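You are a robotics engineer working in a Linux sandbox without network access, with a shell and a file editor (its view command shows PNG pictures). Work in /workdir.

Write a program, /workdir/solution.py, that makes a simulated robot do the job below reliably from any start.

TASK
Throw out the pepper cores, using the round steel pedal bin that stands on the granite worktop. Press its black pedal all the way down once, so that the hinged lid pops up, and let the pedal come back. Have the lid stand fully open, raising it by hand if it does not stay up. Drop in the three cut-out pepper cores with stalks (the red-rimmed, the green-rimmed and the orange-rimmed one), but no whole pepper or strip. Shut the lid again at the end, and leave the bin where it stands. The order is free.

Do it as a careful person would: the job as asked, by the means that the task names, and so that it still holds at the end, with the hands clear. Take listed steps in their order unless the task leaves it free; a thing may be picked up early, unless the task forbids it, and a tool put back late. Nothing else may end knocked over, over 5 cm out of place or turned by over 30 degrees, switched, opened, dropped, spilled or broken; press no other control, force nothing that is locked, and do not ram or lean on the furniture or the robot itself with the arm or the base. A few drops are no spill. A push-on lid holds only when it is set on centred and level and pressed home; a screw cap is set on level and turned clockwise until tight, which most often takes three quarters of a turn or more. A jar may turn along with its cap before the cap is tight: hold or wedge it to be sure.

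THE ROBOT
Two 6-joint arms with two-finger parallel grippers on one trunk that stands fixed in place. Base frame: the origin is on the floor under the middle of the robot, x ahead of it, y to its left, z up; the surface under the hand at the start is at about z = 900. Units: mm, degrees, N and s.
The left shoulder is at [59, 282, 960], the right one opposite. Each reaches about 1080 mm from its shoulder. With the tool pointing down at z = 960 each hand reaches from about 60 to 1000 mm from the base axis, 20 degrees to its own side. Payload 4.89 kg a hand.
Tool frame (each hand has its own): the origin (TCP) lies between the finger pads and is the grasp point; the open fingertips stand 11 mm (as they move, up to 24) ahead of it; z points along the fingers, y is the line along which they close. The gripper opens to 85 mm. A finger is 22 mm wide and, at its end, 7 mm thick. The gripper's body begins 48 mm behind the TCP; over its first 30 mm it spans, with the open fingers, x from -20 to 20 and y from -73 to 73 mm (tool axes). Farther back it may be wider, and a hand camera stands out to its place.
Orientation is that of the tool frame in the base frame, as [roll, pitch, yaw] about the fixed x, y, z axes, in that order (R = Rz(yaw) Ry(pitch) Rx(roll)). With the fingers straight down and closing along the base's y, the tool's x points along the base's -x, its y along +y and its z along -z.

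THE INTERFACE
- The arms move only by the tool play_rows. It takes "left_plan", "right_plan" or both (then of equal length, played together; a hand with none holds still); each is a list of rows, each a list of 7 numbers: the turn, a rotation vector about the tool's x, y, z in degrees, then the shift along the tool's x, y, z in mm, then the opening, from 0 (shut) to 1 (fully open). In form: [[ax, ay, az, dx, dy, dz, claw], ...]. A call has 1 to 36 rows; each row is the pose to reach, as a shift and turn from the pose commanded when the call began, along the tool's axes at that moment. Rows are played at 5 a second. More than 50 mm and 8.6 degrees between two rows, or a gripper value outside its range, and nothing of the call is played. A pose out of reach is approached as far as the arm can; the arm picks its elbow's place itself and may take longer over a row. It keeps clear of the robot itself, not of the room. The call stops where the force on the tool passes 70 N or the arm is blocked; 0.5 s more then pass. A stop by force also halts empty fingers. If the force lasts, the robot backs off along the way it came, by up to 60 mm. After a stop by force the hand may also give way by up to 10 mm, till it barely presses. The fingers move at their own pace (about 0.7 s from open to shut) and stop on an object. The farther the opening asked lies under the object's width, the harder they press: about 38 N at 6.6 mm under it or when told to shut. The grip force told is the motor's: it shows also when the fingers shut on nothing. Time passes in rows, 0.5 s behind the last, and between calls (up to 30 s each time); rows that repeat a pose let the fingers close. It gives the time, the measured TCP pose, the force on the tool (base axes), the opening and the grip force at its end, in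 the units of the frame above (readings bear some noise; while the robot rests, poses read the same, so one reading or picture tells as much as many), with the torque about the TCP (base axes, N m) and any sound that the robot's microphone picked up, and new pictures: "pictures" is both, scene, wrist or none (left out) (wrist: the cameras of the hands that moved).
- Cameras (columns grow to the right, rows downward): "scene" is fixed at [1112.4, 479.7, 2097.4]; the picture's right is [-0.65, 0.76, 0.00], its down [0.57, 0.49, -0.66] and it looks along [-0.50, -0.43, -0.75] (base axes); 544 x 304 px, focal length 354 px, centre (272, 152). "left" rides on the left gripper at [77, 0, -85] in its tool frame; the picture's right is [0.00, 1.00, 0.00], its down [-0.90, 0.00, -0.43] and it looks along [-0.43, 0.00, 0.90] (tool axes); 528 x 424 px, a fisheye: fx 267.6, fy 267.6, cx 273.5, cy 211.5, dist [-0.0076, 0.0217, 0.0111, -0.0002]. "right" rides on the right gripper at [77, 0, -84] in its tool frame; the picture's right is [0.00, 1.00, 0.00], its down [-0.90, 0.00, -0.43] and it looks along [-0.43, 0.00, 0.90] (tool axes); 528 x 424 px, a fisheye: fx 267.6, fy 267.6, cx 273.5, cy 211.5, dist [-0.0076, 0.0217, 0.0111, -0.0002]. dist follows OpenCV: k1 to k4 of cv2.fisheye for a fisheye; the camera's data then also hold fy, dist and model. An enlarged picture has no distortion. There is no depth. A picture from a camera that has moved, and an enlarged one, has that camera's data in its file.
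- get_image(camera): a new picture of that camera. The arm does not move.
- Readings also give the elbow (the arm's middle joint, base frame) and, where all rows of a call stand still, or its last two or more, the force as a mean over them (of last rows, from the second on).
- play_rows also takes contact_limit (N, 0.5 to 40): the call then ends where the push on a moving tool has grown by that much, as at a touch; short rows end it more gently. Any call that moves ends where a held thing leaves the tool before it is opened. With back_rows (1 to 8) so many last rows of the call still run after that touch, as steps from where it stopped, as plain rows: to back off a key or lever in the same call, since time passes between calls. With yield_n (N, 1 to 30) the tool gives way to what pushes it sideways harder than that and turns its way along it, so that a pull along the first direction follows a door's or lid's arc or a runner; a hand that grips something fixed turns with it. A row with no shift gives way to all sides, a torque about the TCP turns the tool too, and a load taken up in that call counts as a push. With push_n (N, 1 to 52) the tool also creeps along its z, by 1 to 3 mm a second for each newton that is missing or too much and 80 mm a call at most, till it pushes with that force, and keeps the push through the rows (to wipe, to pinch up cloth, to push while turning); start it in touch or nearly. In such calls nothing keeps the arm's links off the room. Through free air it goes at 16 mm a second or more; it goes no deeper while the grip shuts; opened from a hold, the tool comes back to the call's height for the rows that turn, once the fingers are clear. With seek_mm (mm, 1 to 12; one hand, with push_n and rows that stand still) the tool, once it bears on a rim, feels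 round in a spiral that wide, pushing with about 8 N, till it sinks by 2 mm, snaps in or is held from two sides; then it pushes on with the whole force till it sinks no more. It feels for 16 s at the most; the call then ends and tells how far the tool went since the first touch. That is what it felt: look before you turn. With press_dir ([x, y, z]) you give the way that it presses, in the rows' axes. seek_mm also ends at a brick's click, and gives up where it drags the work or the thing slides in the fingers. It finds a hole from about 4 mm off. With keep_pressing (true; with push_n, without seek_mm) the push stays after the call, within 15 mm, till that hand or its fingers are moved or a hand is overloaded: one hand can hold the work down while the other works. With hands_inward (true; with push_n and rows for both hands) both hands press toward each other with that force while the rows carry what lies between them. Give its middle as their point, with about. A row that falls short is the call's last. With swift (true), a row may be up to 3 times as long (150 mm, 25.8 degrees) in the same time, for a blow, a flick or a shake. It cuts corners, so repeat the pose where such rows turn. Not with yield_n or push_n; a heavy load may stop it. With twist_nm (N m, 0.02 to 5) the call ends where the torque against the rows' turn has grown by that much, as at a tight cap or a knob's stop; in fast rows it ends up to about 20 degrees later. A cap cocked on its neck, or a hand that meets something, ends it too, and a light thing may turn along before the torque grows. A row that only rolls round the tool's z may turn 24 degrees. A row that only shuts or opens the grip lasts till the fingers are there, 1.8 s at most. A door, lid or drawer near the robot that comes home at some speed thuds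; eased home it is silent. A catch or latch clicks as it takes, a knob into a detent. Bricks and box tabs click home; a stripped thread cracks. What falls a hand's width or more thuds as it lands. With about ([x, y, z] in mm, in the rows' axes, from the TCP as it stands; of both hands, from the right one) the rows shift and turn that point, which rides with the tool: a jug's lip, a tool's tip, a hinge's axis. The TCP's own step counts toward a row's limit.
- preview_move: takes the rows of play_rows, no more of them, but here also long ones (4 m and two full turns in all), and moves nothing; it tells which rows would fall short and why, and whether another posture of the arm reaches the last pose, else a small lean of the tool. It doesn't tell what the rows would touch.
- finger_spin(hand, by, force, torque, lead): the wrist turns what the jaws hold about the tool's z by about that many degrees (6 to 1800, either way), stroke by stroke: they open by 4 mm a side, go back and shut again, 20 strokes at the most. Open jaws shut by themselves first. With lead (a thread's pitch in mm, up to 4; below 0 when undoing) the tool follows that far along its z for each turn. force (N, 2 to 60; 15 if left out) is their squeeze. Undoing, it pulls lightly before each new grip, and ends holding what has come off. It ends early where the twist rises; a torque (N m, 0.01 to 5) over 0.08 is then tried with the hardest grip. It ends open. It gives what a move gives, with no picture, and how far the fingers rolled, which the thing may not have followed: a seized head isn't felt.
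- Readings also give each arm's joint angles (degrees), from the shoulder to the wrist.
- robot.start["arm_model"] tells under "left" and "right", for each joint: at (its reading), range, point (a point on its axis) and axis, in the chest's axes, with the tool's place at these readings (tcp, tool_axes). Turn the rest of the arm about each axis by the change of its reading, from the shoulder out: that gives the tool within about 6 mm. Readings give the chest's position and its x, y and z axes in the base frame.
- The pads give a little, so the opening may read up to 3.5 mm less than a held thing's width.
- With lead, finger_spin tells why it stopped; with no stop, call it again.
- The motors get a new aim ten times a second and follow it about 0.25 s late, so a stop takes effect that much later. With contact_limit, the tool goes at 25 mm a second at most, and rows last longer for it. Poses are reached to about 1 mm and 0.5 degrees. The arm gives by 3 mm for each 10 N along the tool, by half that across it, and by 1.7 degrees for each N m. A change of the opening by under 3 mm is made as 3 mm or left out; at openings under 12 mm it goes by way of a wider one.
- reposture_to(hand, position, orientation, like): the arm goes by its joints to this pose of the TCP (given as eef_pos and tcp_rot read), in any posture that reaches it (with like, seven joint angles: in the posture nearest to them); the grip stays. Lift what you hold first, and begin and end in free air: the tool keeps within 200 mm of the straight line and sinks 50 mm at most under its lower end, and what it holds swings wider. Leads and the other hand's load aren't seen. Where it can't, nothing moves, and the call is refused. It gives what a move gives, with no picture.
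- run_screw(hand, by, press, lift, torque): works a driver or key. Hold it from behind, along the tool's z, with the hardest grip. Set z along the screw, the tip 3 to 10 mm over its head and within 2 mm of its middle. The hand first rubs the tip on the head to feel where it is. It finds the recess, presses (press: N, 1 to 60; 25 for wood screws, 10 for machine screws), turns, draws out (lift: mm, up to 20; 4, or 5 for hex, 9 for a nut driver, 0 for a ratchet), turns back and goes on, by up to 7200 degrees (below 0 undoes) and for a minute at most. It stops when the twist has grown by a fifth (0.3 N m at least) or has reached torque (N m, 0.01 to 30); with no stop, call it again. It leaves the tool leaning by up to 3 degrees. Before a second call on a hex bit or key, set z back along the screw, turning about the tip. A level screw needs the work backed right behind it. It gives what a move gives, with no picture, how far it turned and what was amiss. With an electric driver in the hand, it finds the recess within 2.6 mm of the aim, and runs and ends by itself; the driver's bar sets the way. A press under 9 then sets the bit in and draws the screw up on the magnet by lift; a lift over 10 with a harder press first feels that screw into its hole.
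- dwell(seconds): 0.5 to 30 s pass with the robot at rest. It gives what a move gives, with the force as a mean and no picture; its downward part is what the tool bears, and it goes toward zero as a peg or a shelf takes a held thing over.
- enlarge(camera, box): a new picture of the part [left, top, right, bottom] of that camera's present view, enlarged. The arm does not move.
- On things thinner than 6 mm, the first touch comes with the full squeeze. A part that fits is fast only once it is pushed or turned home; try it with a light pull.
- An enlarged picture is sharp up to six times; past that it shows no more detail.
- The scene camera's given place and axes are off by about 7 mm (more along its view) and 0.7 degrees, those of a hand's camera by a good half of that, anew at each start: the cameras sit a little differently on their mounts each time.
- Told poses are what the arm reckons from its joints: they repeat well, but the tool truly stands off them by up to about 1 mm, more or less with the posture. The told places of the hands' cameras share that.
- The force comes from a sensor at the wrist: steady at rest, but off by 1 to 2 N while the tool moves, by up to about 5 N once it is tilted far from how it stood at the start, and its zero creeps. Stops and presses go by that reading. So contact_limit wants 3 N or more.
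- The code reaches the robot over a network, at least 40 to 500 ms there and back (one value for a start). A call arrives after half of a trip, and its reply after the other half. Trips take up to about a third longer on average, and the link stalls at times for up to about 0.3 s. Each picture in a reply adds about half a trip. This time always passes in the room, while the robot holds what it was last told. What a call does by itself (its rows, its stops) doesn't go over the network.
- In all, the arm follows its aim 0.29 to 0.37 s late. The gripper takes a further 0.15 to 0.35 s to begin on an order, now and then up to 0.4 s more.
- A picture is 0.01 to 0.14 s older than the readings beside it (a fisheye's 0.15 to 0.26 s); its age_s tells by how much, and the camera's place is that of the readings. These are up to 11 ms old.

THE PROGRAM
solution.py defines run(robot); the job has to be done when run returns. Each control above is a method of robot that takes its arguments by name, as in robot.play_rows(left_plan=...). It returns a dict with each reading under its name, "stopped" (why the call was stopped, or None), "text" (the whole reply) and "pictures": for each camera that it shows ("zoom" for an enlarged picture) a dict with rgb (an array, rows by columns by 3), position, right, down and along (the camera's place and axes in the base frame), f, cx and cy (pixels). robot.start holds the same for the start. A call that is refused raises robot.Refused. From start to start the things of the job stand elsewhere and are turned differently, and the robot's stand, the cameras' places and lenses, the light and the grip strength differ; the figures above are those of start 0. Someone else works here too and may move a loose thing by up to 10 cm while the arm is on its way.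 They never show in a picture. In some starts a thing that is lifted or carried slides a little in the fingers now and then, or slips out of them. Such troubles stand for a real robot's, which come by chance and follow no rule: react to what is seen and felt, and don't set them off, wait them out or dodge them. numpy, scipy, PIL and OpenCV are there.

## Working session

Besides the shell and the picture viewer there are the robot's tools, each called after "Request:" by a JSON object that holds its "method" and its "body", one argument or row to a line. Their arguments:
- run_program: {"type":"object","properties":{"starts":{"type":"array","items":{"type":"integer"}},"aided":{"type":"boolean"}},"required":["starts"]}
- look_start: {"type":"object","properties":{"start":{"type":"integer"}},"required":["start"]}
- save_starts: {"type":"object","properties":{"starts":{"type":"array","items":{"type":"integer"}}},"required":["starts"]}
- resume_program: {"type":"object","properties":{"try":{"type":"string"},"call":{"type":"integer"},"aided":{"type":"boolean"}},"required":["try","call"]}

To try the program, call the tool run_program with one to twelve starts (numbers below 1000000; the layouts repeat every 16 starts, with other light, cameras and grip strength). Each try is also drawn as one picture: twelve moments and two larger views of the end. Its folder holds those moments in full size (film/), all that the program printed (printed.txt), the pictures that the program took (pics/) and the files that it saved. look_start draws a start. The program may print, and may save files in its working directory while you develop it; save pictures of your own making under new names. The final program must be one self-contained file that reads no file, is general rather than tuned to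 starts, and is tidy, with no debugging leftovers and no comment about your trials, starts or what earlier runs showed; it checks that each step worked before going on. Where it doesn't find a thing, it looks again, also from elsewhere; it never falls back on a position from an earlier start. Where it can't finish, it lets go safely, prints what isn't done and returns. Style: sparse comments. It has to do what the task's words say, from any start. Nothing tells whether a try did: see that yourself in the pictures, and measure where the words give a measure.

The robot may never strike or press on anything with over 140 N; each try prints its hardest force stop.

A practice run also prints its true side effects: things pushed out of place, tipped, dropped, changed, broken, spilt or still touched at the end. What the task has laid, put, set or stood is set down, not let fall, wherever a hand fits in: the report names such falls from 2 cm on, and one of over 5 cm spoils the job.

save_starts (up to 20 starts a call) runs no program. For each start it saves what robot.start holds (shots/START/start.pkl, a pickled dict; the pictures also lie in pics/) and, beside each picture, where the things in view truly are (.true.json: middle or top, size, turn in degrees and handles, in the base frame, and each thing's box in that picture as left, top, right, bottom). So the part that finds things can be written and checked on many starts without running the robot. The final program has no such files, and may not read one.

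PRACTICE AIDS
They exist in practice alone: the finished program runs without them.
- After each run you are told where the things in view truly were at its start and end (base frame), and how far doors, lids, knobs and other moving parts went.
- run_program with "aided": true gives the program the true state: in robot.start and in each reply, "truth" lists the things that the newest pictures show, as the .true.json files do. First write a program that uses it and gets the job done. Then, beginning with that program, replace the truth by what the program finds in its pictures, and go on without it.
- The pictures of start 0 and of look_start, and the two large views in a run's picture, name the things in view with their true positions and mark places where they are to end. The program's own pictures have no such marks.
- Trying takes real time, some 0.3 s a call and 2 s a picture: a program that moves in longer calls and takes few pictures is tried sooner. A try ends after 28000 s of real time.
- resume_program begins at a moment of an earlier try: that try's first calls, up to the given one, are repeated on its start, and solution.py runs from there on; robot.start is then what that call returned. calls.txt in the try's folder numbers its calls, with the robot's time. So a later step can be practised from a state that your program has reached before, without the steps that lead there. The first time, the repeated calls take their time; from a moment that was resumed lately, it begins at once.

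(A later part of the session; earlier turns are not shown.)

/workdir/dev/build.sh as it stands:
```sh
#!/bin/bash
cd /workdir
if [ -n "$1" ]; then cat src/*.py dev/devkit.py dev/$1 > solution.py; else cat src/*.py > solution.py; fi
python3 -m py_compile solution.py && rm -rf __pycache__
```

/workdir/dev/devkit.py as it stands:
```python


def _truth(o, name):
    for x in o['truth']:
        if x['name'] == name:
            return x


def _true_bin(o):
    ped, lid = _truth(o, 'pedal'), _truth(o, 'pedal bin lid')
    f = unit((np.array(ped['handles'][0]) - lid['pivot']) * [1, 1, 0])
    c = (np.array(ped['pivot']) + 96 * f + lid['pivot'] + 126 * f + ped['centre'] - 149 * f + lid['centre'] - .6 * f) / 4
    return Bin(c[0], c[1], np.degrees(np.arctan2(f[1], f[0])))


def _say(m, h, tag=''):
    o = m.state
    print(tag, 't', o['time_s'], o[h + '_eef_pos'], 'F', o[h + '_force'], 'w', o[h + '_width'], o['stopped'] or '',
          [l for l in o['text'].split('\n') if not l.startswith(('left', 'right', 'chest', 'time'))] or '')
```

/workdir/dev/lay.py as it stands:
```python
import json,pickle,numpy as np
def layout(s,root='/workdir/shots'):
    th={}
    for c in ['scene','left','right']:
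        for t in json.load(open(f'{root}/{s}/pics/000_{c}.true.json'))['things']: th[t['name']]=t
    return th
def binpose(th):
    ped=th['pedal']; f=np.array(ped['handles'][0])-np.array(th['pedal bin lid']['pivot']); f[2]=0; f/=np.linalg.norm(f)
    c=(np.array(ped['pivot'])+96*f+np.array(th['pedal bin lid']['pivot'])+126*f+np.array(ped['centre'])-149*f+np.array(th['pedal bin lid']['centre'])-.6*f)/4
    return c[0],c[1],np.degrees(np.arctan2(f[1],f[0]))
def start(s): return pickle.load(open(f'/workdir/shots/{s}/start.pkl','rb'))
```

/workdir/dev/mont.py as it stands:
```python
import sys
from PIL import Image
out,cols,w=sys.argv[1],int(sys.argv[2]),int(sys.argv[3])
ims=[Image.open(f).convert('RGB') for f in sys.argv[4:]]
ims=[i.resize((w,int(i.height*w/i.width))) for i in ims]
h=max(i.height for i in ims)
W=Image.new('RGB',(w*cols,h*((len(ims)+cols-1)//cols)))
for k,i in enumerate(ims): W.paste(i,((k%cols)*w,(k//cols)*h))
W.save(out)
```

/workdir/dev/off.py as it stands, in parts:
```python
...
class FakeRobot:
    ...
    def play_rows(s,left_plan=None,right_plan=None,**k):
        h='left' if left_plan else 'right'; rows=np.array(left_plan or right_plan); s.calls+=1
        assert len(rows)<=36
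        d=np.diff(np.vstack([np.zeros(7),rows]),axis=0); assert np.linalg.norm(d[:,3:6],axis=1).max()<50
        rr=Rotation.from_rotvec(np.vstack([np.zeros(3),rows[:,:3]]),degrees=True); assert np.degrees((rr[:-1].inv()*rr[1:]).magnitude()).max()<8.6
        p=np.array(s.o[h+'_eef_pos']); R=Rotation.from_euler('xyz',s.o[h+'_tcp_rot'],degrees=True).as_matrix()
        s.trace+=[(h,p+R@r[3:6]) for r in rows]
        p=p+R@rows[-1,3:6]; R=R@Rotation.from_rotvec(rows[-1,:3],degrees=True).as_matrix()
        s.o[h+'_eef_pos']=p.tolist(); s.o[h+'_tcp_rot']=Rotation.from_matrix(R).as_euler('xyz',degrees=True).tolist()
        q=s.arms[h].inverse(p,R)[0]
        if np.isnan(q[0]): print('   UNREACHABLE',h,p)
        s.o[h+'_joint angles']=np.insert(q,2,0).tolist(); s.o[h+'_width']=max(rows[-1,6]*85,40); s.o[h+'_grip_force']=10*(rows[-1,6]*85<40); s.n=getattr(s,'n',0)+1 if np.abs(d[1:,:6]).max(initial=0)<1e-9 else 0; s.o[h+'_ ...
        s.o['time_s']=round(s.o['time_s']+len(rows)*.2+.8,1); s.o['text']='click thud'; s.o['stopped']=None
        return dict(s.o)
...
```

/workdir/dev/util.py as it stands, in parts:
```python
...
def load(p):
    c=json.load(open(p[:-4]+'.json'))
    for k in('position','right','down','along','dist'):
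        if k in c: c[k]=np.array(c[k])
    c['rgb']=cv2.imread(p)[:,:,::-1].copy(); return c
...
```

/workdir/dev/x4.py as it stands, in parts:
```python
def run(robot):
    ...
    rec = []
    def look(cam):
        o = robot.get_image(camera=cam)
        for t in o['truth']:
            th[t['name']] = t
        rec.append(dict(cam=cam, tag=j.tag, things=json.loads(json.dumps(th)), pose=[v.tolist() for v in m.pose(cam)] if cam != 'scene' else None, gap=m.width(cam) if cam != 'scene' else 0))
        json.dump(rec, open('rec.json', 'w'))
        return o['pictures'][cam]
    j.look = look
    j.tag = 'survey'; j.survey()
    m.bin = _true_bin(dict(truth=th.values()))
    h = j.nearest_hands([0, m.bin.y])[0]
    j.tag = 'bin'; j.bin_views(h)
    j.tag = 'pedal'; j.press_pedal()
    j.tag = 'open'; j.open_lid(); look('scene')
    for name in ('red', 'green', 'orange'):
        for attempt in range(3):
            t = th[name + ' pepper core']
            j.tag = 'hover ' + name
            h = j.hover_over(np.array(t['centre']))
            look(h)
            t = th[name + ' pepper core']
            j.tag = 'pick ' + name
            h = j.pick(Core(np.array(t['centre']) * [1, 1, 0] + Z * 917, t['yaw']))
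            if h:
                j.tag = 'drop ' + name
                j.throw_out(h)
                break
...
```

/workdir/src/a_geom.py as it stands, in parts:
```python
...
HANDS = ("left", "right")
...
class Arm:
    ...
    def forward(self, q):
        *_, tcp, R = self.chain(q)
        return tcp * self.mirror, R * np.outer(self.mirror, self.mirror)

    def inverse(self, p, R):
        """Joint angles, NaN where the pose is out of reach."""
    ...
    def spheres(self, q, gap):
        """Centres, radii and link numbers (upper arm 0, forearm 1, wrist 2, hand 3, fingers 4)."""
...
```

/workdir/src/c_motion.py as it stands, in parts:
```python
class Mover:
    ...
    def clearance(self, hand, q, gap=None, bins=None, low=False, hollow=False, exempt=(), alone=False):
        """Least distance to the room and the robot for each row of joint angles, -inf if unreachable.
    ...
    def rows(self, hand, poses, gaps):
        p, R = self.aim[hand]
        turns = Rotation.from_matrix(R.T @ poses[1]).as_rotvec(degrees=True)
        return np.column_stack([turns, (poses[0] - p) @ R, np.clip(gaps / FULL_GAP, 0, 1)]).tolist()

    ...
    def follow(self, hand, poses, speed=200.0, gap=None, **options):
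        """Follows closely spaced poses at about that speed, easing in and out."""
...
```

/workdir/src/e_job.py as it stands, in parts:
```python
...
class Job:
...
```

```bash
cd /workdir && sed -i "s/s.trace+=\[(h,p+R@r\[3:6\]) for r in rows\]/s.trace+=[(h,p+R@r[3:6],R@Rotation.from_rotvec(r[:3],degrees=True).as_matrix(),r[6]*85,s.calls) for r in rows]/" dev/off.py && cat > /tmp/b.py <<'E'
exec(open('/workdir/dev/off.py').read())
exec(open('/workdir/dev/devkit.py').read()); exec(open('/workdir/dev/x4.py').read())
import os; os.chdir('/tmp')
Job.log=lambda self,*a: None
for s in (0,1,2,4,5,6,7,8):
    r=FakeRobot(s); run(r)
    for h in HANDS:
        T=[t for t in r.trace if t[0]==h]
        q=r.arms[h].inverse(np.array([t[1] for t in T]),np.array([t[2] for t in T]))
        c,rr,l=r.arms[h].spheres(q,70)
        z=c[...,2]-rr-900
        print(s,h,np.nanmin(q,0).round(),np.nanmax(q,0).round(),[np.nanmin(z[:,l==k]).round() for k in range(4)])
a=r.arms['left']; print(a.base,a.shoulder_offset,a.elbow_offset,a.wrist_offset)
E
python3 /tmp/b.py; ls runs/014_start18/film
```

```text
0 left [-50. -29.  61.  26.  31. -76.] [ 32.  10. 127. 154. 124. 126.] [np.float64(112.0), np.float64(179.0), np.float64(99.0), np.float64(27.0)]
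0 right [ -0. -27.  17.  64.  51. -90.] [ 50.  48.  84. 205. 121. 107.] [np.float64(86.0), np.float64(180.0), np.float64(125.0), np.float64(44.0)]
1 left [  1. -27.  33.  64.  52. -11.] [ 37.  39. 123. 140.  98. 134.] [np.float64(98.0), np.float64(241.0), np.float64(134.0), np.float64(49.0)]
1 right [-56. -27.  37.  27.  29. -77.] [ 26.  31. 136. 216. 124. 116.] [np.float64(109.0), np.float64(163.0), np.float64(99.0), np.float64(27.0)]
2 left [-45. -27.  27.  38.  29. -93.] [ 32.  46. 133. 216. 124. 127.] [np.float64(89.0), np.float64(163.0), np.float64(99.0), np.float64(27.0)]
2 right [  1. -27.  24.  64.  56. -26.] [ 32.  51.  83. 144. 100. 154.] [np.float64(79.0), np.float64(208.0), np.float64(133.0), np.float64(44.0)]
4 left [  -1.  -27.   18.   64.   71. -167.] [ 34.  49.  87. 141. 125.  77.] [np.float64(84.0), np.float64(209.0), np.float64(132.0), np.float64(41.0)]
4 right [-31. -30.  40.  51.  29. -84.] [ 41.  41. 118. 214. 131.  90.] [np.float64(97.0), np.float64(189.0), np.float64(99.0), np.float64(27.0)]
5 left [ -1. -27.  16.  64.  53. -81.] [ 32.  46.  87. 145.  98. 134.] [np.float64(89.0), np.float64(159.0), np.float64(99.0), np.float64(27.0)]
5 right [-46. -30.  55.  39.  23. -79.] [ 29.  19. 119. 215. 126. 153.] [np.float64(111.0), np.float64(230.0), np.float64(187.0), np.float64(278.0)]
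6 left [   1.  -27.   42.   64.   67. -138.] [ 45.  30. 120. 159.  98. 139.] [np.float64(110.0), np.float64(159.0), np.float64(99.0), np.float64(27.0)]
6 right [-58. -27.  22.  -1.  34. -54.] [ 45.  30. 131. 216. 144. 123.] [np.float64(111.0), np.float64(233.0), np.float64(187.0), np.float64(278.0)]
7 left [   0.  -27.   24.   64.   52. -109.] [ 37.  41. 126. 142.  98. 134.] [np.float64(96.0), np.float64(244.0), np.float64(134.0), np.float64(49.0)]
7 right [-58. -27.  49.  24.  29. -76.] [ 26.  19. 134. 216. 124. 124.] [np.float64(114.0), np.float64(172.0), np.float64(99.0), np.float64(27.0)]
8 left [-50. -27.  60.  32.  30. -90.] [ 29.  22. 131. 216. 123. 118.] [np.float64(113.0), np.float64(174.0), np.float64(99.0), np.float64(27.0)]
8 right [ -4. -27.  18.  64.  56. -19.] [ 34.  58.  84. 144. 101. 165.] [np.float64(68.0), np.float64(175.0), np.float64(125.0), np.float64(44.0)]
[ 60.2 420.1 960.1] -138.01032 -7.046820000000011 -134.07022000000003
00_0s.png
01_14s.png
02_35s.png
03_58s.png
04_79s.png
05_95s.png
06_122s.png
07_147s.png
08_180s.png
09_212s.png
10_258s.png
11_274s.png
```

```bash
cd /workdir && cat > dev/x5.py <<'E'


def run(robot):
    print(robot.start['left_joint angles'], robot.start['right_joint angles'])
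E
dev/build.sh x5.py; grep -n get_image runs/014_start18/calls.txt | cut -d: -f2 | cut -d' ' -f1,2 | tr '\n' ';'
```

```text
3 5.7;4 6.2;5 6.6;7 10.4;9 14.4;11 18.8;14 25.6;20 37.3;26 58.5;38 87.4;39 87.8;41 92.2;43 95.4;45 98.2;52 111.7;56 120.5;59 126.5;61 130.3;63 133.1;70 147.3;74 157.0;78 170.3;81 180.0;83 182.8;90 197.2;94 206.0;98 217.2;105 236.4;107 240.7;109 245.1;111 249.5;117 273.6;
```

Request:
{"method": "resume_program", "body": {
  "try": "014_start18",
  "call": 19
}}

```text
start 18: the program ran to its end; ended at 37 s after 0 calls; force stops 0; side effects: freezer bag was pushed out of place; bin pedal is still touched; picture: runs/015_start18/film.png
truly, at the start (base frame, mm): pedal middle [630.0, 188.0, 939.0], turned to -0.0 degrees (shut 0.0, open 6.0); pedal bin lid middle [779.0, 190.0, 1263.0], turned to -0.0 degrees (shut 0.0, open 94.0); red pepper core middle [770.0, -154.0, 917.0], turned 36.0 degrees; green pepper core middle [907.0, -207.0, 918.0], turned -56.0 degrees; orange pepper core middle [765.0, 6.0, 917.0], turned 0.0 degrees; lid middle [585.0, -205.0, 959.0], turned -178.0 degrees; food box middle [585.0, -205.0, 930.0], turned -178.0 degrees; freezer bag middle [565.0, 100.0, 957.0]; lid middle [585.0, -85.0, 959.0], turned 178.0 degrees; green pepper strip middle [589.0, -378.0, 911.0], turned -98.0 degrees; green pepper strip middle [564.0, -396.0, 911.0], turned 104.0 degrees; dinner plate middle [600.0, -390.0, 910.0], turned 90.0 degrees; red pepper strip middle [615.0, -402.0, 911.0], turned 99.0 degrees; red pepper strip middle [640.0, -394.0, 912.0], turned 78.0 degrees; spinner crank middle [330.0, -543.0, 1051.0], turned to 0.0 degrees (shut 0.0, open 360.0); kitchen scale middle [330.0, -250.0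, 909.0], turned -180.0 degrees
truly, at the end (base frame, mm): pedal middle [631.0, 188.0, 911.0], turned to 6.5 degrees (shut 0.0, open 6.0); pedal bin lid middle [871.0, 191.0, 1371.0], turned to 68.2 degrees (shut 0.0, open 94.0); red pepper core middle [770.0, -154.0, 917.0], turned 36.0 degrees; green pepper core middle [907.0, -207.0, 918.0], turned -56.0 degrees; orange pepper core middle [765.0, 6.0, 917.0], turned 0.0 degrees; freezer bag middle [551.0, 111.0, 928.0]; pedal bin middle [780.0, 190.0, 1072.0], turned -89.0 degrees; food box middle [585.0, -85.0, 930.0], turned 178.0 degrees; lid middle [585.0, -85.0, 959.0], turned 178.0 degrees; paper towel sheet middle [650.0, 461.0, 788.0], its own corners [[763.0, 516.0, 802.0], [537.0, 516.0, 802.0], [537.0, 437.0, 736.0], [763.0, 437.0, 736.0]], 62% lying open; food box middle [585.0, -205.0, 930.0], turned -178.0 degrees; lid middle [585.0, -205.0, 959.0], turned -178.0 degrees; paper towel sheet middle [650.0, 535.0, 738.0], its own corners [[763.0, 538.0, 669.0], [537.0, 538.0, 669.0], [537.0, 517.0, 802.0], [763.0, 517.0, 802.0]], 18% lying open; spinner crank middle [330.0, -543.0, 1051.0], turned to 0.0 degrees (shut 0.0, open 360.0); salad spinner lid middle [330.0, -550.0, 1030.0], turned 90.0 degrees
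truly, parts that move: pedal turns from 0 (shut) to 6 (open) degrees: -0 at the start, -0 to 6.5 on the way, 6.5 at the end; pedal bin lid turns from 0 (shut) to 94 (open) degrees: -0 at the start, -0 to 68.2 on the way, 68.2 at the end; spinner crank turns from 0 (shut) to 360 (open) degrees: 0 at the start, 0 to 0 on the way, 0 at the end
[12.5, 14.1, 0.0, 118.8, 160.9, 96.4, 11.6] [4.0, -27.3, 0.0, 80.1, 71.5, 98.2, 22.7]
```

Request:
{"method": "resume_program", "body": {
  "try": "014_start18",
  "call": 78
}}

```text
start 18: the program ran to its end; ended at 171 s after 0 calls; force stops 0; side effects: freezer bag was pushed out of place; picture: runs/016_start18/film.png
truly, at the start (base frame, mm): pedal middle [630.0, 188.0, 939.0], turned to -0.0 degrees (shut 0.0, open 6.0); pedal bin lid middle [779.0, 190.0, 1263.0], turned to -0.0 degrees (shut 0.0, open 94.0); red pepper core middle [770.0, -154.0, 917.0], turned 36.0 degrees; green pepper core middle [907.0, -207.0, 918.0], turned -56.0 degrees; orange pepper core middle [765.0, 6.0, 917.0], turned 0.0 degrees; lid middle [585.0, -205.0, 959.0], turned -178.0 degrees; food box middle [585.0, -205.0, 930.0], turned -178.0 degrees; freezer bag middle [565.0, 100.0, 957.0]; lid middle [585.0, -85.0, 959.0], turned 178.0 degrees; green pepper strip middle [589.0, -378.0, 911.0], turned -98.0 degrees; green pepper strip middle [564.0, -396.0, 911.0], turned 104.0 degrees; dinner plate middle [600.0, -390.0, 910.0], turned 90.0 degrees; red pepper strip middle [615.0, -402.0, 911.0], turned 99.0 degrees; red pepper strip middle [640.0, -394.0, 912.0], turned 78.0 degrees; spinner crank middle [330.0, -543.0, 1051.0], turned to 0.0 degrees (shut 0.0, open 360.0); kitchen scale middle [330.0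, -250.0, 909.0], turned -180.0 degrees
truly, at the end (base frame, mm): pedal middle [630.0, 192.0, 939.0], turned to -0.0 degrees (shut 0.0, open 6.0); pedal bin lid middle [928.0, 191.0, 1374.0], turned to 94.0 degrees (shut 0.0, open 94.0); orange pepper core middle [765.0, 6.0, 917.0], turned 0.0 degrees; lid middle [585.0, -85.0, 959.0], turned 178.0 degrees; food box middle [585.0, -85.0, 930.0], turned 178.0 degrees; pedal bin middle [780.0, 192.0, 1072.0], turned -90.0 degrees; lid middle [585.0, -205.0, 959.0], turned -178.0 degrees; food box middle [585.0, -205.0, 930.0], turned -178.0 degrees; freezer bag middle [550.0, 111.0, 928.0]; green bell pepper middle [775.0, -364.0, 934.0], turned -75.0 degrees; red bell pepper middle [870.0, -348.0, 936.0], turned 110.0 degrees; spinner crank middle [330.0, -543.0, 1051.0], turned to 0.0 degrees (shut 0.0, open 360.0); red pepper strip middle [640.0, -394.0, 912.0], turned 78.0 degrees; salad spinner lid middle [330.0, -550.0, 1030.0], turned 90.0 degrees; green pepper strip middle [589.0, -378.0, 911.0], turned -98.0 degrees; dinner plate middle [600.0, -390.0, 910.0], turned 90.0 degrees
truly, parts that move: pedal turns from 0 (shut) to 6 (open) degrees: -0 at the start, -0 to 6.5 on the way, -0 at the end; pedal bin lid turns from 0 (shut) to 94 (open) degrees: -0 at the start, -0 to 94 on the way, 94 at the end; spinner crank turns from 0 (shut) to 360 (open) degrees: 0 at the start, 0 to 0 on the way, 0 at the end
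[29.0, 45.1, 0.0, 31.8, 81.5, 104.6, -61.8] [3.9, -27.1, 0.0, 79.7, 71.1, 98.1, 22.2]
```

```bash
cd /workdir && python3 - <<'E'
p='dev/x4.py'; s=open(p).read()
s=s.replace("    j.look = look\n","""    j.look = look
    play = robot.play_rows
    joints = []
    real = m.play
    def logged(hand, poses, gap=None, **k):
        q = m.arms[hand].inverse(*poses)
        r = real(hand, poses, gap, **k)
        joints.append(dict(t=m.state['time_s'], hand=hand, q=np.round(q).tolist(), read=m.state[hand + '_joint angles']))
        json.dump(joints, open('joints.json', 'w'))
        return r
    m.play = logged
""")
open(p,'w').write(s)
E
dev/build.sh x4.py
```

```text
(no output)
```

Request:
{"method": "run_program", "body": {
  "starts": [18,25,26,27,28,29,30,31],
  "aided": true
}}

```text
start 18: the program ran to its end; ended at 268 s after 116 calls; force stops 0; side effects: pressed on island top with the arm or base; picture: runs/017_start18/film.png
truly, at the start (base frame, mm): pedal middle [630.0, 188.0, 939.0], turned to -0.0 degrees (shut 0.0, open 6.0); pedal bin lid middle [779.0, 190.0, 1263.0], turned to -0.0 degrees (shut 0.0, open 94.0); red pepper core middle [770.0, -154.0, 917.0], turned 36.0 degrees; green pepper core middle [907.0, -207.0, 918.0], turned -56.0 degrees; orange pepper core middle [765.0, 6.0, 917.0], turned 0.0 degrees; lid middle [585.0, -205.0, 959.0], turned -178.0 degrees; food box middle [585.0, -205.0, 930.0], turned -178.0 degrees; freezer bag middle [565.0, 100.0, 957.0]; lid middle [585.0, -85.0, 959.0], turned 178.0 degrees; green pepper strip middle [589.0, -378.0, 911.0], turned -98.0 degrees; green pepper strip middle [564.0, -396.0, 911.0], turned 104.0 degrees; dinner plate middle [600.0, -390.0, 910.0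], turned 90.0 degrees; red pepper strip middle [615.0, -402.0, 911.0], turned 99.0 degrees; red pepper strip middle [640.0, -394.0, 912.0], turned 78.0 degrees; spinner crank middle [330.0, -543.0, 1051.0], turned to 0.0 degrees (shut 0.0, open 360.0); kitchen scale middle [330.0, -250.0, 909.0], turned -180.0 degrees
truly, at the end (base frame, mm): pedal middle [631.0, 192.0, 939.0], turned to -0.0 degrees (shut 0.0, open 6.0); pedal bin lid middle [780.0, 190.0, 1263.0], turned to -0.0 degrees (shut 0.0, open 94.0); spinner crank middle [330.0, -543.0, 1051.0], turned to 0.0 degrees (shut 0.0, open 360.0); salad spinner lid middle [330.0, -550.0, 1030.0], turned 90.0 degrees
truly, parts that move: pedal turns from 0 (shut) to 6 (open) degrees: -0 at the start, -0 to 6.5 on the way, -0 at the end; pedal bin lid turns from 0 (shut) to 94 (open) degrees: -0 at the start, -0 to 94 on the way, -0 at the end; spinner crank turns from 0 (shut) to 360 (open) degrees: 0 at the start, 0 to 0 on the way, 0 at the end
35.3 pedal left 35.0 30 13.2 True
79.5 stop left 100.5 4.5
106.6 shut 36 39.6 11.2
142.1 shut 36 39.6 8.9
191.4 shut 36 40.8 13.1

start 25: the program ran to its end; ended at 216 s after 106 calls; force stops 0; side effects: none; picture: runs/017_start25/film.png
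truly, at the start (base frame, mm): pedal middle [466.0, -262.0, 939.0], turned to -0.0 degrees (shut 0.0, open 6.0); pedal bin lid middle [602.0, -200.0, 1263.0], turned to -0.0 degrees (shut 0.0, open 94.0); red pepper core middle [900.0, 280.0, 917.0], turned 165.0 degrees; green pepper core middle [695.0, 273.0, 918.0], turned -63.0 degrees; orange pepper core middle [748.0, 109.0, 917.0], turned -34.0 degrees; pedal bin middle [602.0, -199.0, 1072.0], turned -65.0 degrees
truly, at the end (base frame, mm): pedal middle [465.0, -261.0, 939.0], turned to -0.0 degrees (shut 0.0, open 6.0); pedal bin lid middle [601.0, -200.0, 1263.0], turned to -0.0 degrees (shut 0.0, open 94.0)
truly, parts that move: pedal turns from 0 (shut) to 6 (open) degrees: -0 at the start, -0 to 6.5 on the way, -0 at the end; pedal bin lid turns from 0 (shut) to 94 (open) degrees: -0 at the start, -0 to 94 on the way, -0 at the end; top island drawer slides from 0 (shut) to 475 (open) mm: 0 at the start, 0 to 0 on the way, 0 at the end; second island drawer slides from 0 (shut) to 475 (open) mm: 0 at the start, 0 to 0 on the way, 0 at the end
32.2 pedal left 35.0 29 11.5 True
69.9 stop left 97.4 2.4
91.9 shut 36 40.0 10.3
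126.5 shut 36 39.6 9.5
158.5 shut 36 39.6 10.1

start 26: the program ran to its end; ended at 236 s after 107 calls; force stops 0; side effects: none; picture: runs/017_start26/film.png
truly, at the start (base frame, mm): pedal middle [614.0, -221.0, 939.0], turned to -0.0 degrees (shut 0.0, open 6.0); pedal bin lid middle [711.0, -109.0, 1263.0], turned to -0.0 degrees (shut 0.0, open 94.0); red pepper core middle [856.0, 206.0, 917.0], turned -129.0 degrees; green pepper core middle [886.0, 94.0, 918.0], turned 139.0 degrees; orange pepper core middle [920.0, 267.0, 917.0], turned -53.0 degrees; pedal bin middle [712.0, -108.0, 1072.0], turned -41.0 degrees
truly, at the end (base frame, mm): pedal middle [611.0, -220.0, 939.0], turned to -0.0 degrees (shut 0.0, open 6.0); pedal bin lid middle [710.0, -109.0, 1263.0], turned to -0.0 degrees (shut 0.0, open 94.0)
truly, parts that move: pedal turns from 0 (shut) to 6 (open) degrees: -0 at the start, -0 to 6.5 on the way, -0 at the end; pedal bin lid turns from 0 (shut) to 94 (open) degrees: -0 at the start, -0 to 94 on the way, -0 at the end
31.7 pedal right 35.0 30 12.2 True
75.2 stop left 97.4 3.1
99.1 shut 36 39.1 12.4
139.3 shut 36 39.5 12.4
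178.9 shut 36 39.5 15.9

start 27: the program ran to its end; ended at 246 s after 107 calls; force stops 0; side effects: none; picture: runs/017_start27/film.png
truly, at the start (base frame, mm): pedal middle [545.0, -137.0, 939.0], turned to -0.0 degrees (shut 0.0, open 6.0); pedal bin lid middle [613.0, -5.0, 1263.0], turned to -0.0 degrees (shut 0.0, open 94.0); red pepper core middle [814.0, 338.0, 917.0], turned 35.0 degrees; green pepper core middle [842.0, 236.0, 918.0], turned 13.0 degrees; orange pepper core middle [744.0, 197.0, 917.0], turned 46.0 degrees; pedal bin middle [614.0, -4.0, 1072.0], turned -27.0 degrees; freezer bag middle [803.0, -95.0, 957.0]; paper towel sheet middle [487.0, -291.0, 788.0], its own corners [[368.0, -250.0, 802.0], [528.0, -409.0, 802.0], [584.0, -354.0, 736.0], [424.0, -194.0, 736.0]], 62% lying open
truly, at the end (base frame, mm): pedal middle [541.0, -136.0, 939.0], turned to -0.0 degrees (shut 0.0, open 6.0); pedal bin lid middle [612.0, -4.0, 1263.0], turned to -0.0 degrees (shut 0.0, open 94.0)
truly, parts that move: pedal turns from 0 (shut) to 6 (open) degrees: -0 at the start, -0 to 6.5 on the way, -0 at the end; pedal bin lid turns from 0 (shut) to 94 (open) degrees: -0 at the start, -0 to 94 on the way, -0 at the end
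26.6 pedal right 35.0 30 13.1 True
73.4 stop left 98.1 4.9
97.0 shut 36 40.0 9.3
142.6 shut 36 39.7 7.9
185.3 shut 36 39.7 8.5

start 28: the program ran to its end; ended at 245 s after 108 calls; force stops 0; side effects: none; picture: runs/017_start28/film.png
truly, at the start (base frame, mm): pedal middle [457.0, -168.0, 939.0], turned to -0.0 degrees (shut 0.0, open 6.0); pedal bin lid middle [605.0, -186.0, 1263.0], turned to -0.0 degrees (shut 0.0, open 94.0); red pepper core middle [704.0, 32.0, 917.0], turned 73.0 degrees; green pepper core middle [565.0, 88.0, 918.0], turned -122.0 degrees; orange pepper core middle [611.0, 237.0, 917.0], turned -94.0 degrees; red bell pepper middle [580.0, 398.0, 936.0], turned -70.0 degrees; pedal bin middle [606.0, -186.0, 1072.0], turned -97.0 degrees; green bell pepper middle [675.0, 414.0, 934.0], turned 105.0 degrees; lid middle [865.0, 255.0, 959.0], turned 2.0 degrees; flat paper towel middle [630.0, 555.0, 900.0], its own corners [[521.0, 619.0, 900.0], [529.0, 480.0, 900.0], [739.0, 491.0, 900.0], [731.0, 630.0, 900.0]], 100% lying open
truly, at the end (base frame, mm): pedal middle [458.0, -166.0, 939.0], turned to -0.0 degrees (shut 0.0, open 6.0); pedal bin lid middle [605.0, -186.0, 1263.0], turned to -0.0 degrees (shut 0.0, open 94.0)
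truly, parts that move: pedal turns from 0 (shut) to 6 (open) degrees: -0 at the start, -0 to 6.5 on the way, -0 at the end; pedal bin lid turns from 0 (shut) to 94 (open) degrees: -0 at the start, -0 to 94 on the way, -0 at the end; top island drawer slides from 0 (shut) to 475 (open) mm: 0 at the start, 0 to 0 on the way, 0 at the end; second island drawer slides from 0 (shut) to 475 (open) mm: 0 at the start, 0 to 0 on the way, 0 at the end
39.5 pedal left 38.0 30 14.8 True
83.2 stop left 97.5 2.9
110.4 shut 36 40.1 8.0
149.8 shut 33 38.8 15.1
186.4 shut 36 40.1 7.1

start 29: the program ran to its end; ended at 224 s after 108 calls; force stops 0; side effects: none; picture: runs/017_start29/film.png
truly, at the start (base frame, mm): pedal middle [640.0, -7.0, 939.0], turned to -0.0 degrees (shut 0.0, open 6.0); pedal bin lid middle [721.0, -131.0, 1263.0], turned to -0.0 degrees (shut 0.0, open 94.0); red pepper core middle [761.0, 97.0, 917.0], turned 67.0 degrees; green pepper core middle [547.0, 135.0, 918.0], turned -150.0 degrees; orange pepper core middle [631.0, 222.0, 917.0], turned 134.0 degrees; pedal bin middle [722.0, -132.0, 1072.0], turned -147.0 degrees; red bell pepper middle [580.0, 498.0, 936.0], turned -70.0 degrees; green bell pepper middle [675.0, 514.0, 934.0], turned 105.0 degrees; lid middle [865.0, 235.0, 959.0], turned -2.0 degrees; lid middle [865.0, 355.0, 959.0], turned 2.0 degrees
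truly, at the end (base frame, mm): pedal middle [639.0, -7.0, 939.0], turned to -0.0 degrees (shut 0.0, open 6.0); pedal bin lid middle [721.0, -131.0, 1263.0], turned to -0.0 degrees (shut 0.0, open 94.0); red pepper core middle [786.0, -62.0, 941.0], turned 152.0 degrees; bin top [722.0, -132.0, 924.0], turned -146.0 degrees; green pepper core middle [777.0, -186.0, 942.0], turned 38.0 degrees; orange pepper core middle [799.0, -120.0, 941.0], turned 131.0 degrees
truly, parts that move: pedal turns from 0 (shut) to 6 (open) degrees: -0 at the start, -0 to 6.5 on the way, -0 at the end; pedal bin lid turns from 0 (shut) to 94 (open) degrees: -0 at the start, -0 to 94 on the way, -0 at the end; right island cupboard door turns from 0 (shut) to 108 (open) degrees: 0 at the start, 0 to 0 on the way, 0 at the end; top island drawer slides from 0 (shut) to 475 (open) mm: 0 at the start, 0 to 0 on the way, 0 at the end
35.6 pedal left 38.0 29 15.3 True
77.2 stop right 96.7 2.3
103.8 shut 36 39.7 12.3
136.2 shut 36 39.1 12.1
167.5 shut 36 39.1 10.2

start 30: the program ran to its end; ended at 238 s after 111 calls; force stops 0; side effects: none; picture: runs/017_start30/film.png
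truly, at the start (base frame, mm): pedal middle [562.0, -243.0, 939.0], turned to -0.0 degrees (shut 0.0, open 6.0); pedal bin lid middle [555.0, -392.0, 1263.0], turned to -0.0 degrees (shut 0.0, open 94.0); red pepper core middle [466.0, 23.0, 917.0], turned -111.0 degrees; green pepper core middle [593.0, -64.0, 918.0], turned -162.0 degrees; orange pepper core middle [498.0, -97.0, 917.0], turned -30.0 degrees; red bell pepper middle [480.0, 198.0, 936.0], turned -70.0 degrees; green bell pepper middle [575.0, 214.0, 934.0], turned 105.0 degrees; pedal bin middle [555.0, -393.0, 1072.0], turned 177.0 degrees; flat paper towel middle [530.0, 355.0, 900.0], its own corners [[421.0, 419.0, 900.0], [429.0, 280.0, 900.0], [639.0, 291.0, 900.0], [631.0, 430.0, 900.0]], 100% lying open; red pepper strip middle [505.0, 468.0, 918.0], turned -2.0 degrees; red pepper strip middle [492.0, 487.0, 918.0], turned -12.0 degrees; red pepper strip middle [710.0, 244.0, 912.0], turned -102.0 degrees; orange pepper strip middle [573.0, 495.0, 918.0], turned -82.0 degrees; red pepper strip middle [735.0, 252.0, 911.0], turned -81.0 degrees; orange pepper strip middle [595.0, 505.0, 919.0], turned -94.0 degrees; dinner plate middle [750.0, 240.0, 910.0], turned -90.0 degrees
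truly, at the end (base frame, mm): pedal middle [560.0, -243.0, 939.0], turned to -0.0 degrees (shut 0.0, open 6.0); pedal bin lid middle [554.0, -392.0, 1263.0], turned to -0.0 degrees (shut 0.0, open 94.0); red pepper core middle [583.0, -307.0, 941.0], turned 103.0 degrees; bin top [554.0, -393.0, 924.0], turned 178.0 degrees; green pepper core middle [529.0, -310.0, 940.0], turned 61.0 degrees; orange pepper core middle [625.0, -391.0, 941.0], turned -88.0 degrees
truly, parts that move: pedal turns from 0 (shut) to 6 (open) degrees: -0 at the start, -0 to 6.5 on the way, -0 at the end; pedal bin lid turns from 0 (shut) to 94 (open) degrees: -0 at the start, -0 to 94 on the way, -0 at the end
32.9 pedal left 38.0 30 12.7 True
74.4 stop right 96.8 4.4
97.3 shut 36 40.0 8.8
140.3 shut 33 39.2 11.8
174.6 shut 36 40.0 7.9

start 31: the program ran to its end; ended at 213 s after 108 calls; force stops 0; side effects: none; picture: runs/017_start31/film.png
truly, at the start (base frame, mm): pedal middle [570.0, 252.0, 939.0], turned to -0.0 degrees (shut 0.0, open 6.0); pedal bin lid middle [717.0, 278.0, 1263.0], turned to -0.0 degrees (shut 0.0, open 94.0); red pepper core middle [774.0, -67.0, 917.0], turned 29.0 degrees; green pepper core middle [880.0, -275.0, 918.0], turned 1.0 degrees; orange pepper core middle [866.0, -137.0, 917.0], turned -167.0 degrees; lid middle [635.0, -255.0, 959.0], turned -178.0 degrees; pedal bin middle [718.0, 278.0, 1072.0], turned -80.0 degrees; lid middle [635.0, -135.0, 959.0], turned 178.0 degrees; food box middle [635.0, -255.0, 930.0], turned -178.0 degrees; kitchen scale middle [380.0, -300.0, 909.0], turned -180.0 degrees; food box middle [635.0, -135.0, 930.0], turned 178.0 degrees; freezer bag middle [615.0, 50.0, 957.0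]; kitchen scale tare button middle [325.0, -214.0, 919.0], slid to -0.0 (shut 0.0, open 2.0); green pepper strip middle [614.0, -446.0, 911.0], turned 104.0 degrees; green pepper strip middle [639.0, -428.0, 911.0], turned -98.0 degrees; spinner crank middle [380.0, -593.0, 1051.0], turned to 0.0 degrees (shut 0.0, open 360.0)
truly, at the end (base frame, mm): pedal middle [569.0, 257.0, 939.0], turned to -0.0 degrees (shut 0.0, open 6.0); pedal bin lid middle [716.0, 279.0, 1263.0], turned to -0.0 degrees (shut 0.0, open 94.0); red pepper core middle [658.0, 212.0, 940.0], turned -107.0 degrees; bin top [717.0, 280.0, 924.0], turned -81.0 degrees; green pepper core middle [637.0, 272.0, 940.0], turned 161.0 degrees; spinner crank middle [380.0, -593.0, 1051.0], turned to 0.0 degrees (shut 0.0, open 360.0)
truly, parts that move: pedal turns from 0 (shut) to 6 (open) degrees: -0 at the start, -0 to 6.5 on the way, -0 at the end; pedal bin lid turns from 0 (shut) to 94 (open) degrees: -0 at the start, -0 to 94 on the way, -0 at the end; kitchen scale tare button slides from 0 (shut) to 2 (open) mm: -0 at the start, -0 to -0 on the way, -0 at the end; spinner crank turns from 0 (shut) to 360 (open) degrees: 0 at the start, 0 to 0 on the way, 0 at the end
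36.3 pedal left 38.0 30 23.4 True
76.4 stop left 96.8 4.4
100.0 shut 36 40.0 8.0
129.9 shut 36 39.7 7.4
160.4 shut 36 40.0 8.7
```

```bash
cd /workdir && python3 - <<'E'
import json,glob,numpy as np
np.set_printoptions(linewidth=200,suppress=True)
for d in sorted(glob.glob('runs/017*')):
    J=json.load(open(d+'/joints.json'))
    Q=np.vstack([j['q'] for j in J]); print(d,np.nanmin(Q,0),np.nanmax(Q,0),np.isnan(Q[:,0]).sum())
    if '18' in d[-2:]:
        for j in J:
            q=np.array(j['q'])
            if j['t']>165 and np.ptp(q,axis=0).max()>15: print('   ',j['t'],j['hand'],np.nanmin(q,0),np.nanmax(q,0),np.abs(np.delete(j['read'],2)-q[-1]).max().round())
E
```

```text
runs/017_start18 [-55. -27.  22.  14.  22. -93.] [ 32.  51. 133. 216. 124. 154.] 0
    168.0 left [-16.  28.  22.  80.  44. -70.] [ 29.  46.  40. 113. 104. -61.] 1.0
    173.7 left [  4. -27.  32.  71.  93. -59.] [ 29.  44.  80.  80. 104.  23.] 1.0
    177.8 right [  5. -26.  46.  73.  85. -10.] [20. 37. 83. 98. 98. 22.] 0.0
    180.7 right [ 20.  36.  48.  96.  85. -10.] [ 20.  39.  63. 113.  85. -10.] 0.0
    194.2 right [ 20.  36.  46.  94.  85. -10.] [ 20.  42.  65. 118.  85.  -9.] 1.0
    198.5 right [ 20.  24.  46.  95.  85. -16.] [ 32.  36.  52. 138.  95.  -1.] 0.0
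    210.0 right [  4. -27.  54.  71.  90.   0.] [ 32.  29.  82. 138. 100.  26.] 1.0
    214.6 left [ -1. -26.  70.  71.  77.  25.] [  4.   7.  79.  97.  98. 127.] 0.0
    219.2 left [-45.  -8.  60.  38.  32. -19.] [ -2.   6.  83. 103.  76. 124.] 25.0
    220.9 left [-45. -24.  73.  60.  29.   7.] [-41.  -7.  87.  69.  32.  15.] 16.0
    223.4 left [-52.  -8.  74.  28.  26. -45.] [-42.  -3.  77.  59.  31.   4.] 50.0
    226.4 left [-55. -10.  76.  14.  22. -75.] [-43.   0.  89.  58.  30.   2.] 80.0
    229.7 left [-41. -21.  77.  62.  30.   7.] [-36. -10.  94.  94.  31.  32.] 2.0
    234.0 left [-35. -21.  57.  88.  33.  -1.] [ 7. -7. 93. 95. 89. 32.] 1.0
    238.5 left [  8. -20.  57.  88.  91. -76.] [ 32.  -7.  96. 130. 124.  -3.] 0.0
    243.0 left [-17. -20.  55. 126.  42. -77.] [ 29.  24.  96. 132. 121. -59.] 1.0
    252.2 left [-15.  -7.  44. 101.  39. -93.] [ -1.  31. 117. 193.  66. -54.] 1.0
    258.2 left [ -4.  -4. 117. 194.  56. -91.] [ -4.   4. 123. 216.  57. -90.] 1.0
    267.1 left [-12. -27.  80.  71.  48. -88.] [  4.  -7. 132. 214.  98.  23.] 1.0
runs/017_start25 [-55. -27.  29.  -1.  33. -90.] [ 56.  47. 106. 213. 144. 131.] 0
runs/017_start26 [-41. -28.  17.  31.  30. -90.] [ 48.  51. 122. 208. 122. 166.] 0
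runs/017_start27 [ -33.  -28.   17.   24.   31. -165.] [ 56.  49. 125. 211. 133.  31.] 0
runs/017_start28 [-53. -28.  27.  -1.  37. -90.] [ 56.  39. 118. 216. 145. 148.] 0
runs/017_start29 [-43. -31.  35.  31.  22. -99.] [ 35.  42. 121. 215. 122. 157.] 0
runs/017_start30 [-68. -27.  35.   6.  47. -57.] [ 60.  40. 128. 216. 154. 163.] 0
runs/017_start31 [-62. -27.  26.  21.  32. -92.] [ 39.  48. 133. 216. 128.  36.] 0
```

```bash
cd /workdir && python3 - <<'E'
import json,glob,numpy as np
np.set_printoptions(linewidth=200,suppress=True)
for d in sorted(glob.glob('runs/017*')):
    J=json.load(open(d+'/joints.json'))
    for j in J:
        q=np.array(j['q']); e=np.abs(np.delete(j['read'],2)-q[-1]).max()
        if e>4:
            print(d[-2:],j['t'],j['hand'],q[-1],np.delete(j['read'],2),len(q))
            if j['t']<220: print(q)
E
sed -n 93,104p runs/017_start18/calls.txt
```

```text
18 219.2 left [-45.   1.  60.  38.  32. -19.] [-40.8  -4.8  70.6  58.2  32.4   5.7] 19
[[ -2.   6.  71.  98.  76. 124.]
 [ -4.   4.  74. 100.  74. 119.]
 [ -7.   1.  76. 102.  71. 111.]
 [-10.  -2.  79. 103.  67. 103.]
 [-14.  -4.  81. 103.  63.  94.]
 [-17.  -5.  82. 102.  58.  86.]
 [-21.  -7.  82. 101.  54.  77.]
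 [-24.  -8.  83.  98.  50.  69.]
 [-27.  -8.  82.  94.  46.  60.]
 [-30.  -8.  81.  90.  42.  51.]
 [-32.  -8.  80.  85.  40.  43.]
 [-35.  -8.  78.  79.  37.  34.]
 [-37.  -7.  76.  73.  35.  26.]
 [-39.  -6.  74.  67.  34.  17.]
 [-40.  -5.  71.  60.  33.   8.]
 [-42.  -4.  68.  53.  32.  -0.]
 [-43.  -2.  65.  46.  32.  -9.]
 [-44.  -0.  62.  41.  32. -15.]
 [-45.   1.  60.  38.  32. -19.]]
18 220.9 left [-45. -24.  87.  69.  29.  15.] [-41.2  -7.9  73.7  60.6  32.    7.4] 5
18 223.4 left [-52.  -3.  77.  28.  26. -45.] [-41.5  -8.1  74.1  59.7  31.2   5.4] 8
18 226.4 left [-55.   0.  89.  14.  23. -75.] [-41.7  -8.5  74.4  59.2  30.8   4.6] 11
18 227.5 left [-38.  -0.  69.  56.  30.  -7.] [-41.6  -8.5  74.5  59.2  30.7   4.4] 4
30 207.9 right [ 60.  20.  65.   6. 148.  79.] [ 49.8  11.3  67.7  18.6 139.   68.7] 17
[[  6. -26.  79.  69. 100.  25.]
 [  9. -23.  78.  66. 102.  28.]
 [ 13. -20.  77.  61. 106.  32.]
 [ 17. -16.  76.  56. 110.  36.]
 [ 21. -13.  75.  52. 113.  40.]
 [ 25. -10.  74.  47. 117.  44.]
 [ 29.  -7.  73.  43. 120.  47.]
 [ 32.  -3.  72.  38. 123.  51.]
 [ 36.  -0.  71.  34. 127.  55.]
 [ 40.   3.  70.  30. 130.  58.]
 [ 43.   6.  70.  26. 133.  62.]
 [ 47.   9.  69.  22. 136.  65.]
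 [ 50.  11.  68.  18. 139.  69.]
 [ 53.  14.  67.  14. 142.  72.]
 [ 57.  17.  66.  11. 145.  75.]
 [ 59.  19.  65.   8. 147.  78.]
 [ 60.  20.  65.   6. 148.  79.]]
30 208.8 right [ 54.  15.  73.  11. 154.  76.] [ 49.8  11.3  67.7  18.6 138.9  68.6] 5
[[ 50.  12.  68.  18. 141.  69.]
 [ 52.  13.  69.  17. 144.  71.]
 [ 53.  14.  71.  15. 149.  73.]
 [ 54.  15.  72.  13. 152.  75.]
 [ 54.  15.  73.  11. 154.  76.]]
93 203.6 s get_image
94 205.6 s play_rows
95 210.0 s play_rows
96 214.6 s play_rows
97 214.9 s get_image
98 219.2 s play_rows
99 220.9 s play_rows
100 223.4 s play_rows
101 226.4 s play_rows
102 227.5 s play_rows
103 229.7 s play_rows
104 230.0 s get_image
```

```bash
cd /workdir && grep -n "20[3-8]\.[0-9] s" runs/017_start30/calls.txt; cat > dev/x5.py <<'E'


def run(robot):
    j = Job(robot); m = j.mover
    h = 'right'
    q = np.linspace(m.joints(h), [60, 20, 65, 6, 148, 79], 12)[1:]
    o = robot.preview_move(right_plan=m.rows(h, m.arms[h].forward(q), np.full(11, 60.)))
    print(list(o)); print(o['text']); print(q.round()[-4:])
    o = robot.preview_move(right_plan=m.rows(h, m.arms[h].forward(q[:3]), np.full(3, 60.)))
    print(o['text'])
    print(m.follow(h, m.arms[h].forward(np.linspace(m.joints(h), [60, 20, 65, 6, 148, 79], 50))), m.state['text'][-300:], m.state['right_joint angles'])
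    print([l for l in m.state['text'].split('\n') if not l.startswith(('left', 'right', 'chest', 'time'))])
    print(m.clearance(h, m.joints(h), 60, alone=True), m.clearance(h, m.joints(h), 60))
E
dev/build.sh x5.py
```

```text
101:101 204.3 s play_rows
102:102 207.9 s play_rows
103:103 208.8 s play_rows
```

Request:
{"method": "resume_program", "body": {
  "try": "017_start30",
  "call": 101
}}

```text
start 30: the program ran to its end; ended at 208 s after 3 calls; force stops 0; side effects: none; picture: runs/018_start30/film.png
truly, at the start (base frame, mm): pedal middle [562.0, -243.0, 939.0], turned to -0.0 degrees (shut 0.0, open 6.0); pedal bin lid middle [555.0, -392.0, 1263.0], turned to -0.0 degrees (shut 0.0, open 94.0); red pepper core middle [466.0, 23.0, 917.0], turned -111.0 degrees; green pepper core middle [593.0, -64.0, 918.0], turned -162.0 degrees; orange pepper core middle [498.0, -97.0, 917.0], turned -30.0 degrees; red bell pepper middle [480.0, 198.0, 936.0], turned -70.0 degrees; green bell pepper middle [575.0, 214.0, 934.0], turned 105.0 degrees; pedal bin middle [555.0, -393.0, 1072.0], turned 177.0 degrees; flat paper towel middle [530.0, 355.0, 900.0], its own corners [[421.0, 419.0, 900.0], [429.0, 280.0, 900.0], [639.0, 291.0, 900.0], [631.0, 430.0, 900.0]], 100% lying open; red pepper strip middle [505.0, 468.0, 918.0], turned -2.0 degrees; red pepper strip middle [492.0, 487.0, 918.0], turned -12.0 degrees; red pepper strip middle [710.0, 244.0, 912.0], turned -102.0 degrees; orange pepper strip middle [573.0, 495.0, 918.0], turned -82.0 degrees; red pepper strip middle [735.0, 252.0, 911.0], turned -81.0 degrees; orange pepper strip middle [595.0, 505.0, 919.0], turned -94.0 degrees; dinner plate middle [750.0, 240.0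, 910.0], turned -90.0 degrees
truly, at the end (base frame, mm): pedal middle [560.0, -243.0, 939.0], turned to -0.0 degrees (shut 0.0, open 6.0); pedal bin lid middle [549.0, -541.0, 1374.0], turned to 94.0 degrees (shut 0.0, open 94.0); red pepper core middle [583.0, -307.0, 941.0], turned 103.0 degrees; green pepper core middle [529.0, -310.0, 940.0], turned 61.0 degrees; orange pepper core middle [625.0, -391.0, 941.0], turned -88.0 degrees; pedal bin middle [554.0, -393.0, 1072.0], turned 178.0 degrees
truly, parts that move: pedal turns from 0 (shut) to 6 (open) degrees: -0 at the start, -0 to 6.5 on the way, -0 at the end; pedal bin lid turns from 0 (shut) to 94 (open) degrees: -0 at the start, -0 to 94 on the way, 94 at the end; top island drawer slides from 0 (shut) to 475 (open) mm: 0 at the start, 0 to 0 on the way, 0 at the end; right island cupboard door turns from 0 (shut) to 108 (open) degrees: 0 at the start, 0 to 0 on the way, 0 at the end; second island drawer slides from 0 (shut) to 475 (open) mm: 0 at the start, 0 to 0 on the way, 0 at the end
['stopped', 'text', 'right hand would fall short', 'pictures']
right hand would fall short: row 10, 11 (row 10: the arm would meet the robot's body; short by 39.0 mm and 11.0 degrees; no clear posture reaches the last pose from here; it does with the tool turned by [13.0, 7.0, 0.0] degrees about the base axes)
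[[ 45.   7.  69.  24. 134.  64.]
 [ 50.  11.  68.  18. 139.  69.]
 [ 55.  16.  66.  12. 143.  74.]
 [ 60.  20.  65.   6. 148.  79.]]
every row is in reach
None out of reach, approached as far as the arm can: row 14 (row 14: the arm would meet the robot's body; short by 25.0 mm and 7.0 degrees)
right joints allow a turn about the tool's z of: [0.0, 0.0]
chest position: [0.1, -0.0, 959.9]
chest axes: [[1.0, 0.0, 0.0], [0.0, 1.0, 0.0001], [0.0, -0.0001, 1.0]] [49.6, 11.2, 0.0, 67.7, 18.2, 138.6, 68.3]
[]
[71.49657227] [71.49657227]
```

```bash
cd /workdir && cat > /tmp/b.py <<'E'
exec(open('/workdir/dev/off.py').read())
r=FakeRobot(14); a=r.arms['right']
c,rr,l=a.spheres([49.6,11.2,67.7,18.2,138.6,68.3],60)
for x,y,z in list(zip(c[0],rr,l))[:23]: print(x.round(),y,z)
print(r.start['arm_model']['right']['range'])
E
python3 /tmp/b.py; python3 dev/mont.py /tmp/m.png 2 800 runs/018_start30/film/$(ls runs/018_start30/film | tail -1) runs/014_start18/film/08_180s.png
```

```text
[ -29. -311. 1085.] 60.0 0
[ -20. -301. 1156.] 60.0 0
[ -10. -289. 1231.] 60.0 0
[  -1. -279. 1302.] 60.0 0
[   8. -267. 1377.] 60.0 0
[  59. -310. 1377.] 62.0 0
[ 108. -352. 1377.] 62.0 0
[ 151. -303. 1390.] 48.0 1
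[ 190. -256. 1402.] 48.0 1
[ 228. -212. 1413.] 48.0 1
[ 263. -171. 1424.] 48.0 1
[ 295. -133. 1433.] 48.0 1
[ 328.  -95. 1443.] 48.0 1
[ 367.  -68. 1452.] 48.0 2
[ 337.  -42. 1452.] 48.0 2
[ 303.  -13. 1452.] 48.0 2
[ 255.   16. 1468.] 48.0 2
[ 267.   30. 1435.] 48.0 2
[ 280.   45. 1400.] 48.0 2
[ 289.   77. 1371.] 48.0 2
[ 297.   42. 1359.] 46.0 2
[ 303.    9. 1347.] 44.0 2
[ 310.  -23. 1336.] 44.0 2
[[-170.0, 170.0], [-95.0, 112.0], [0.0, 0.0], [2.0, 164.0], [-66.0, 273.0], [-170.0, 170.0], [-175.0, 175.0]]
```

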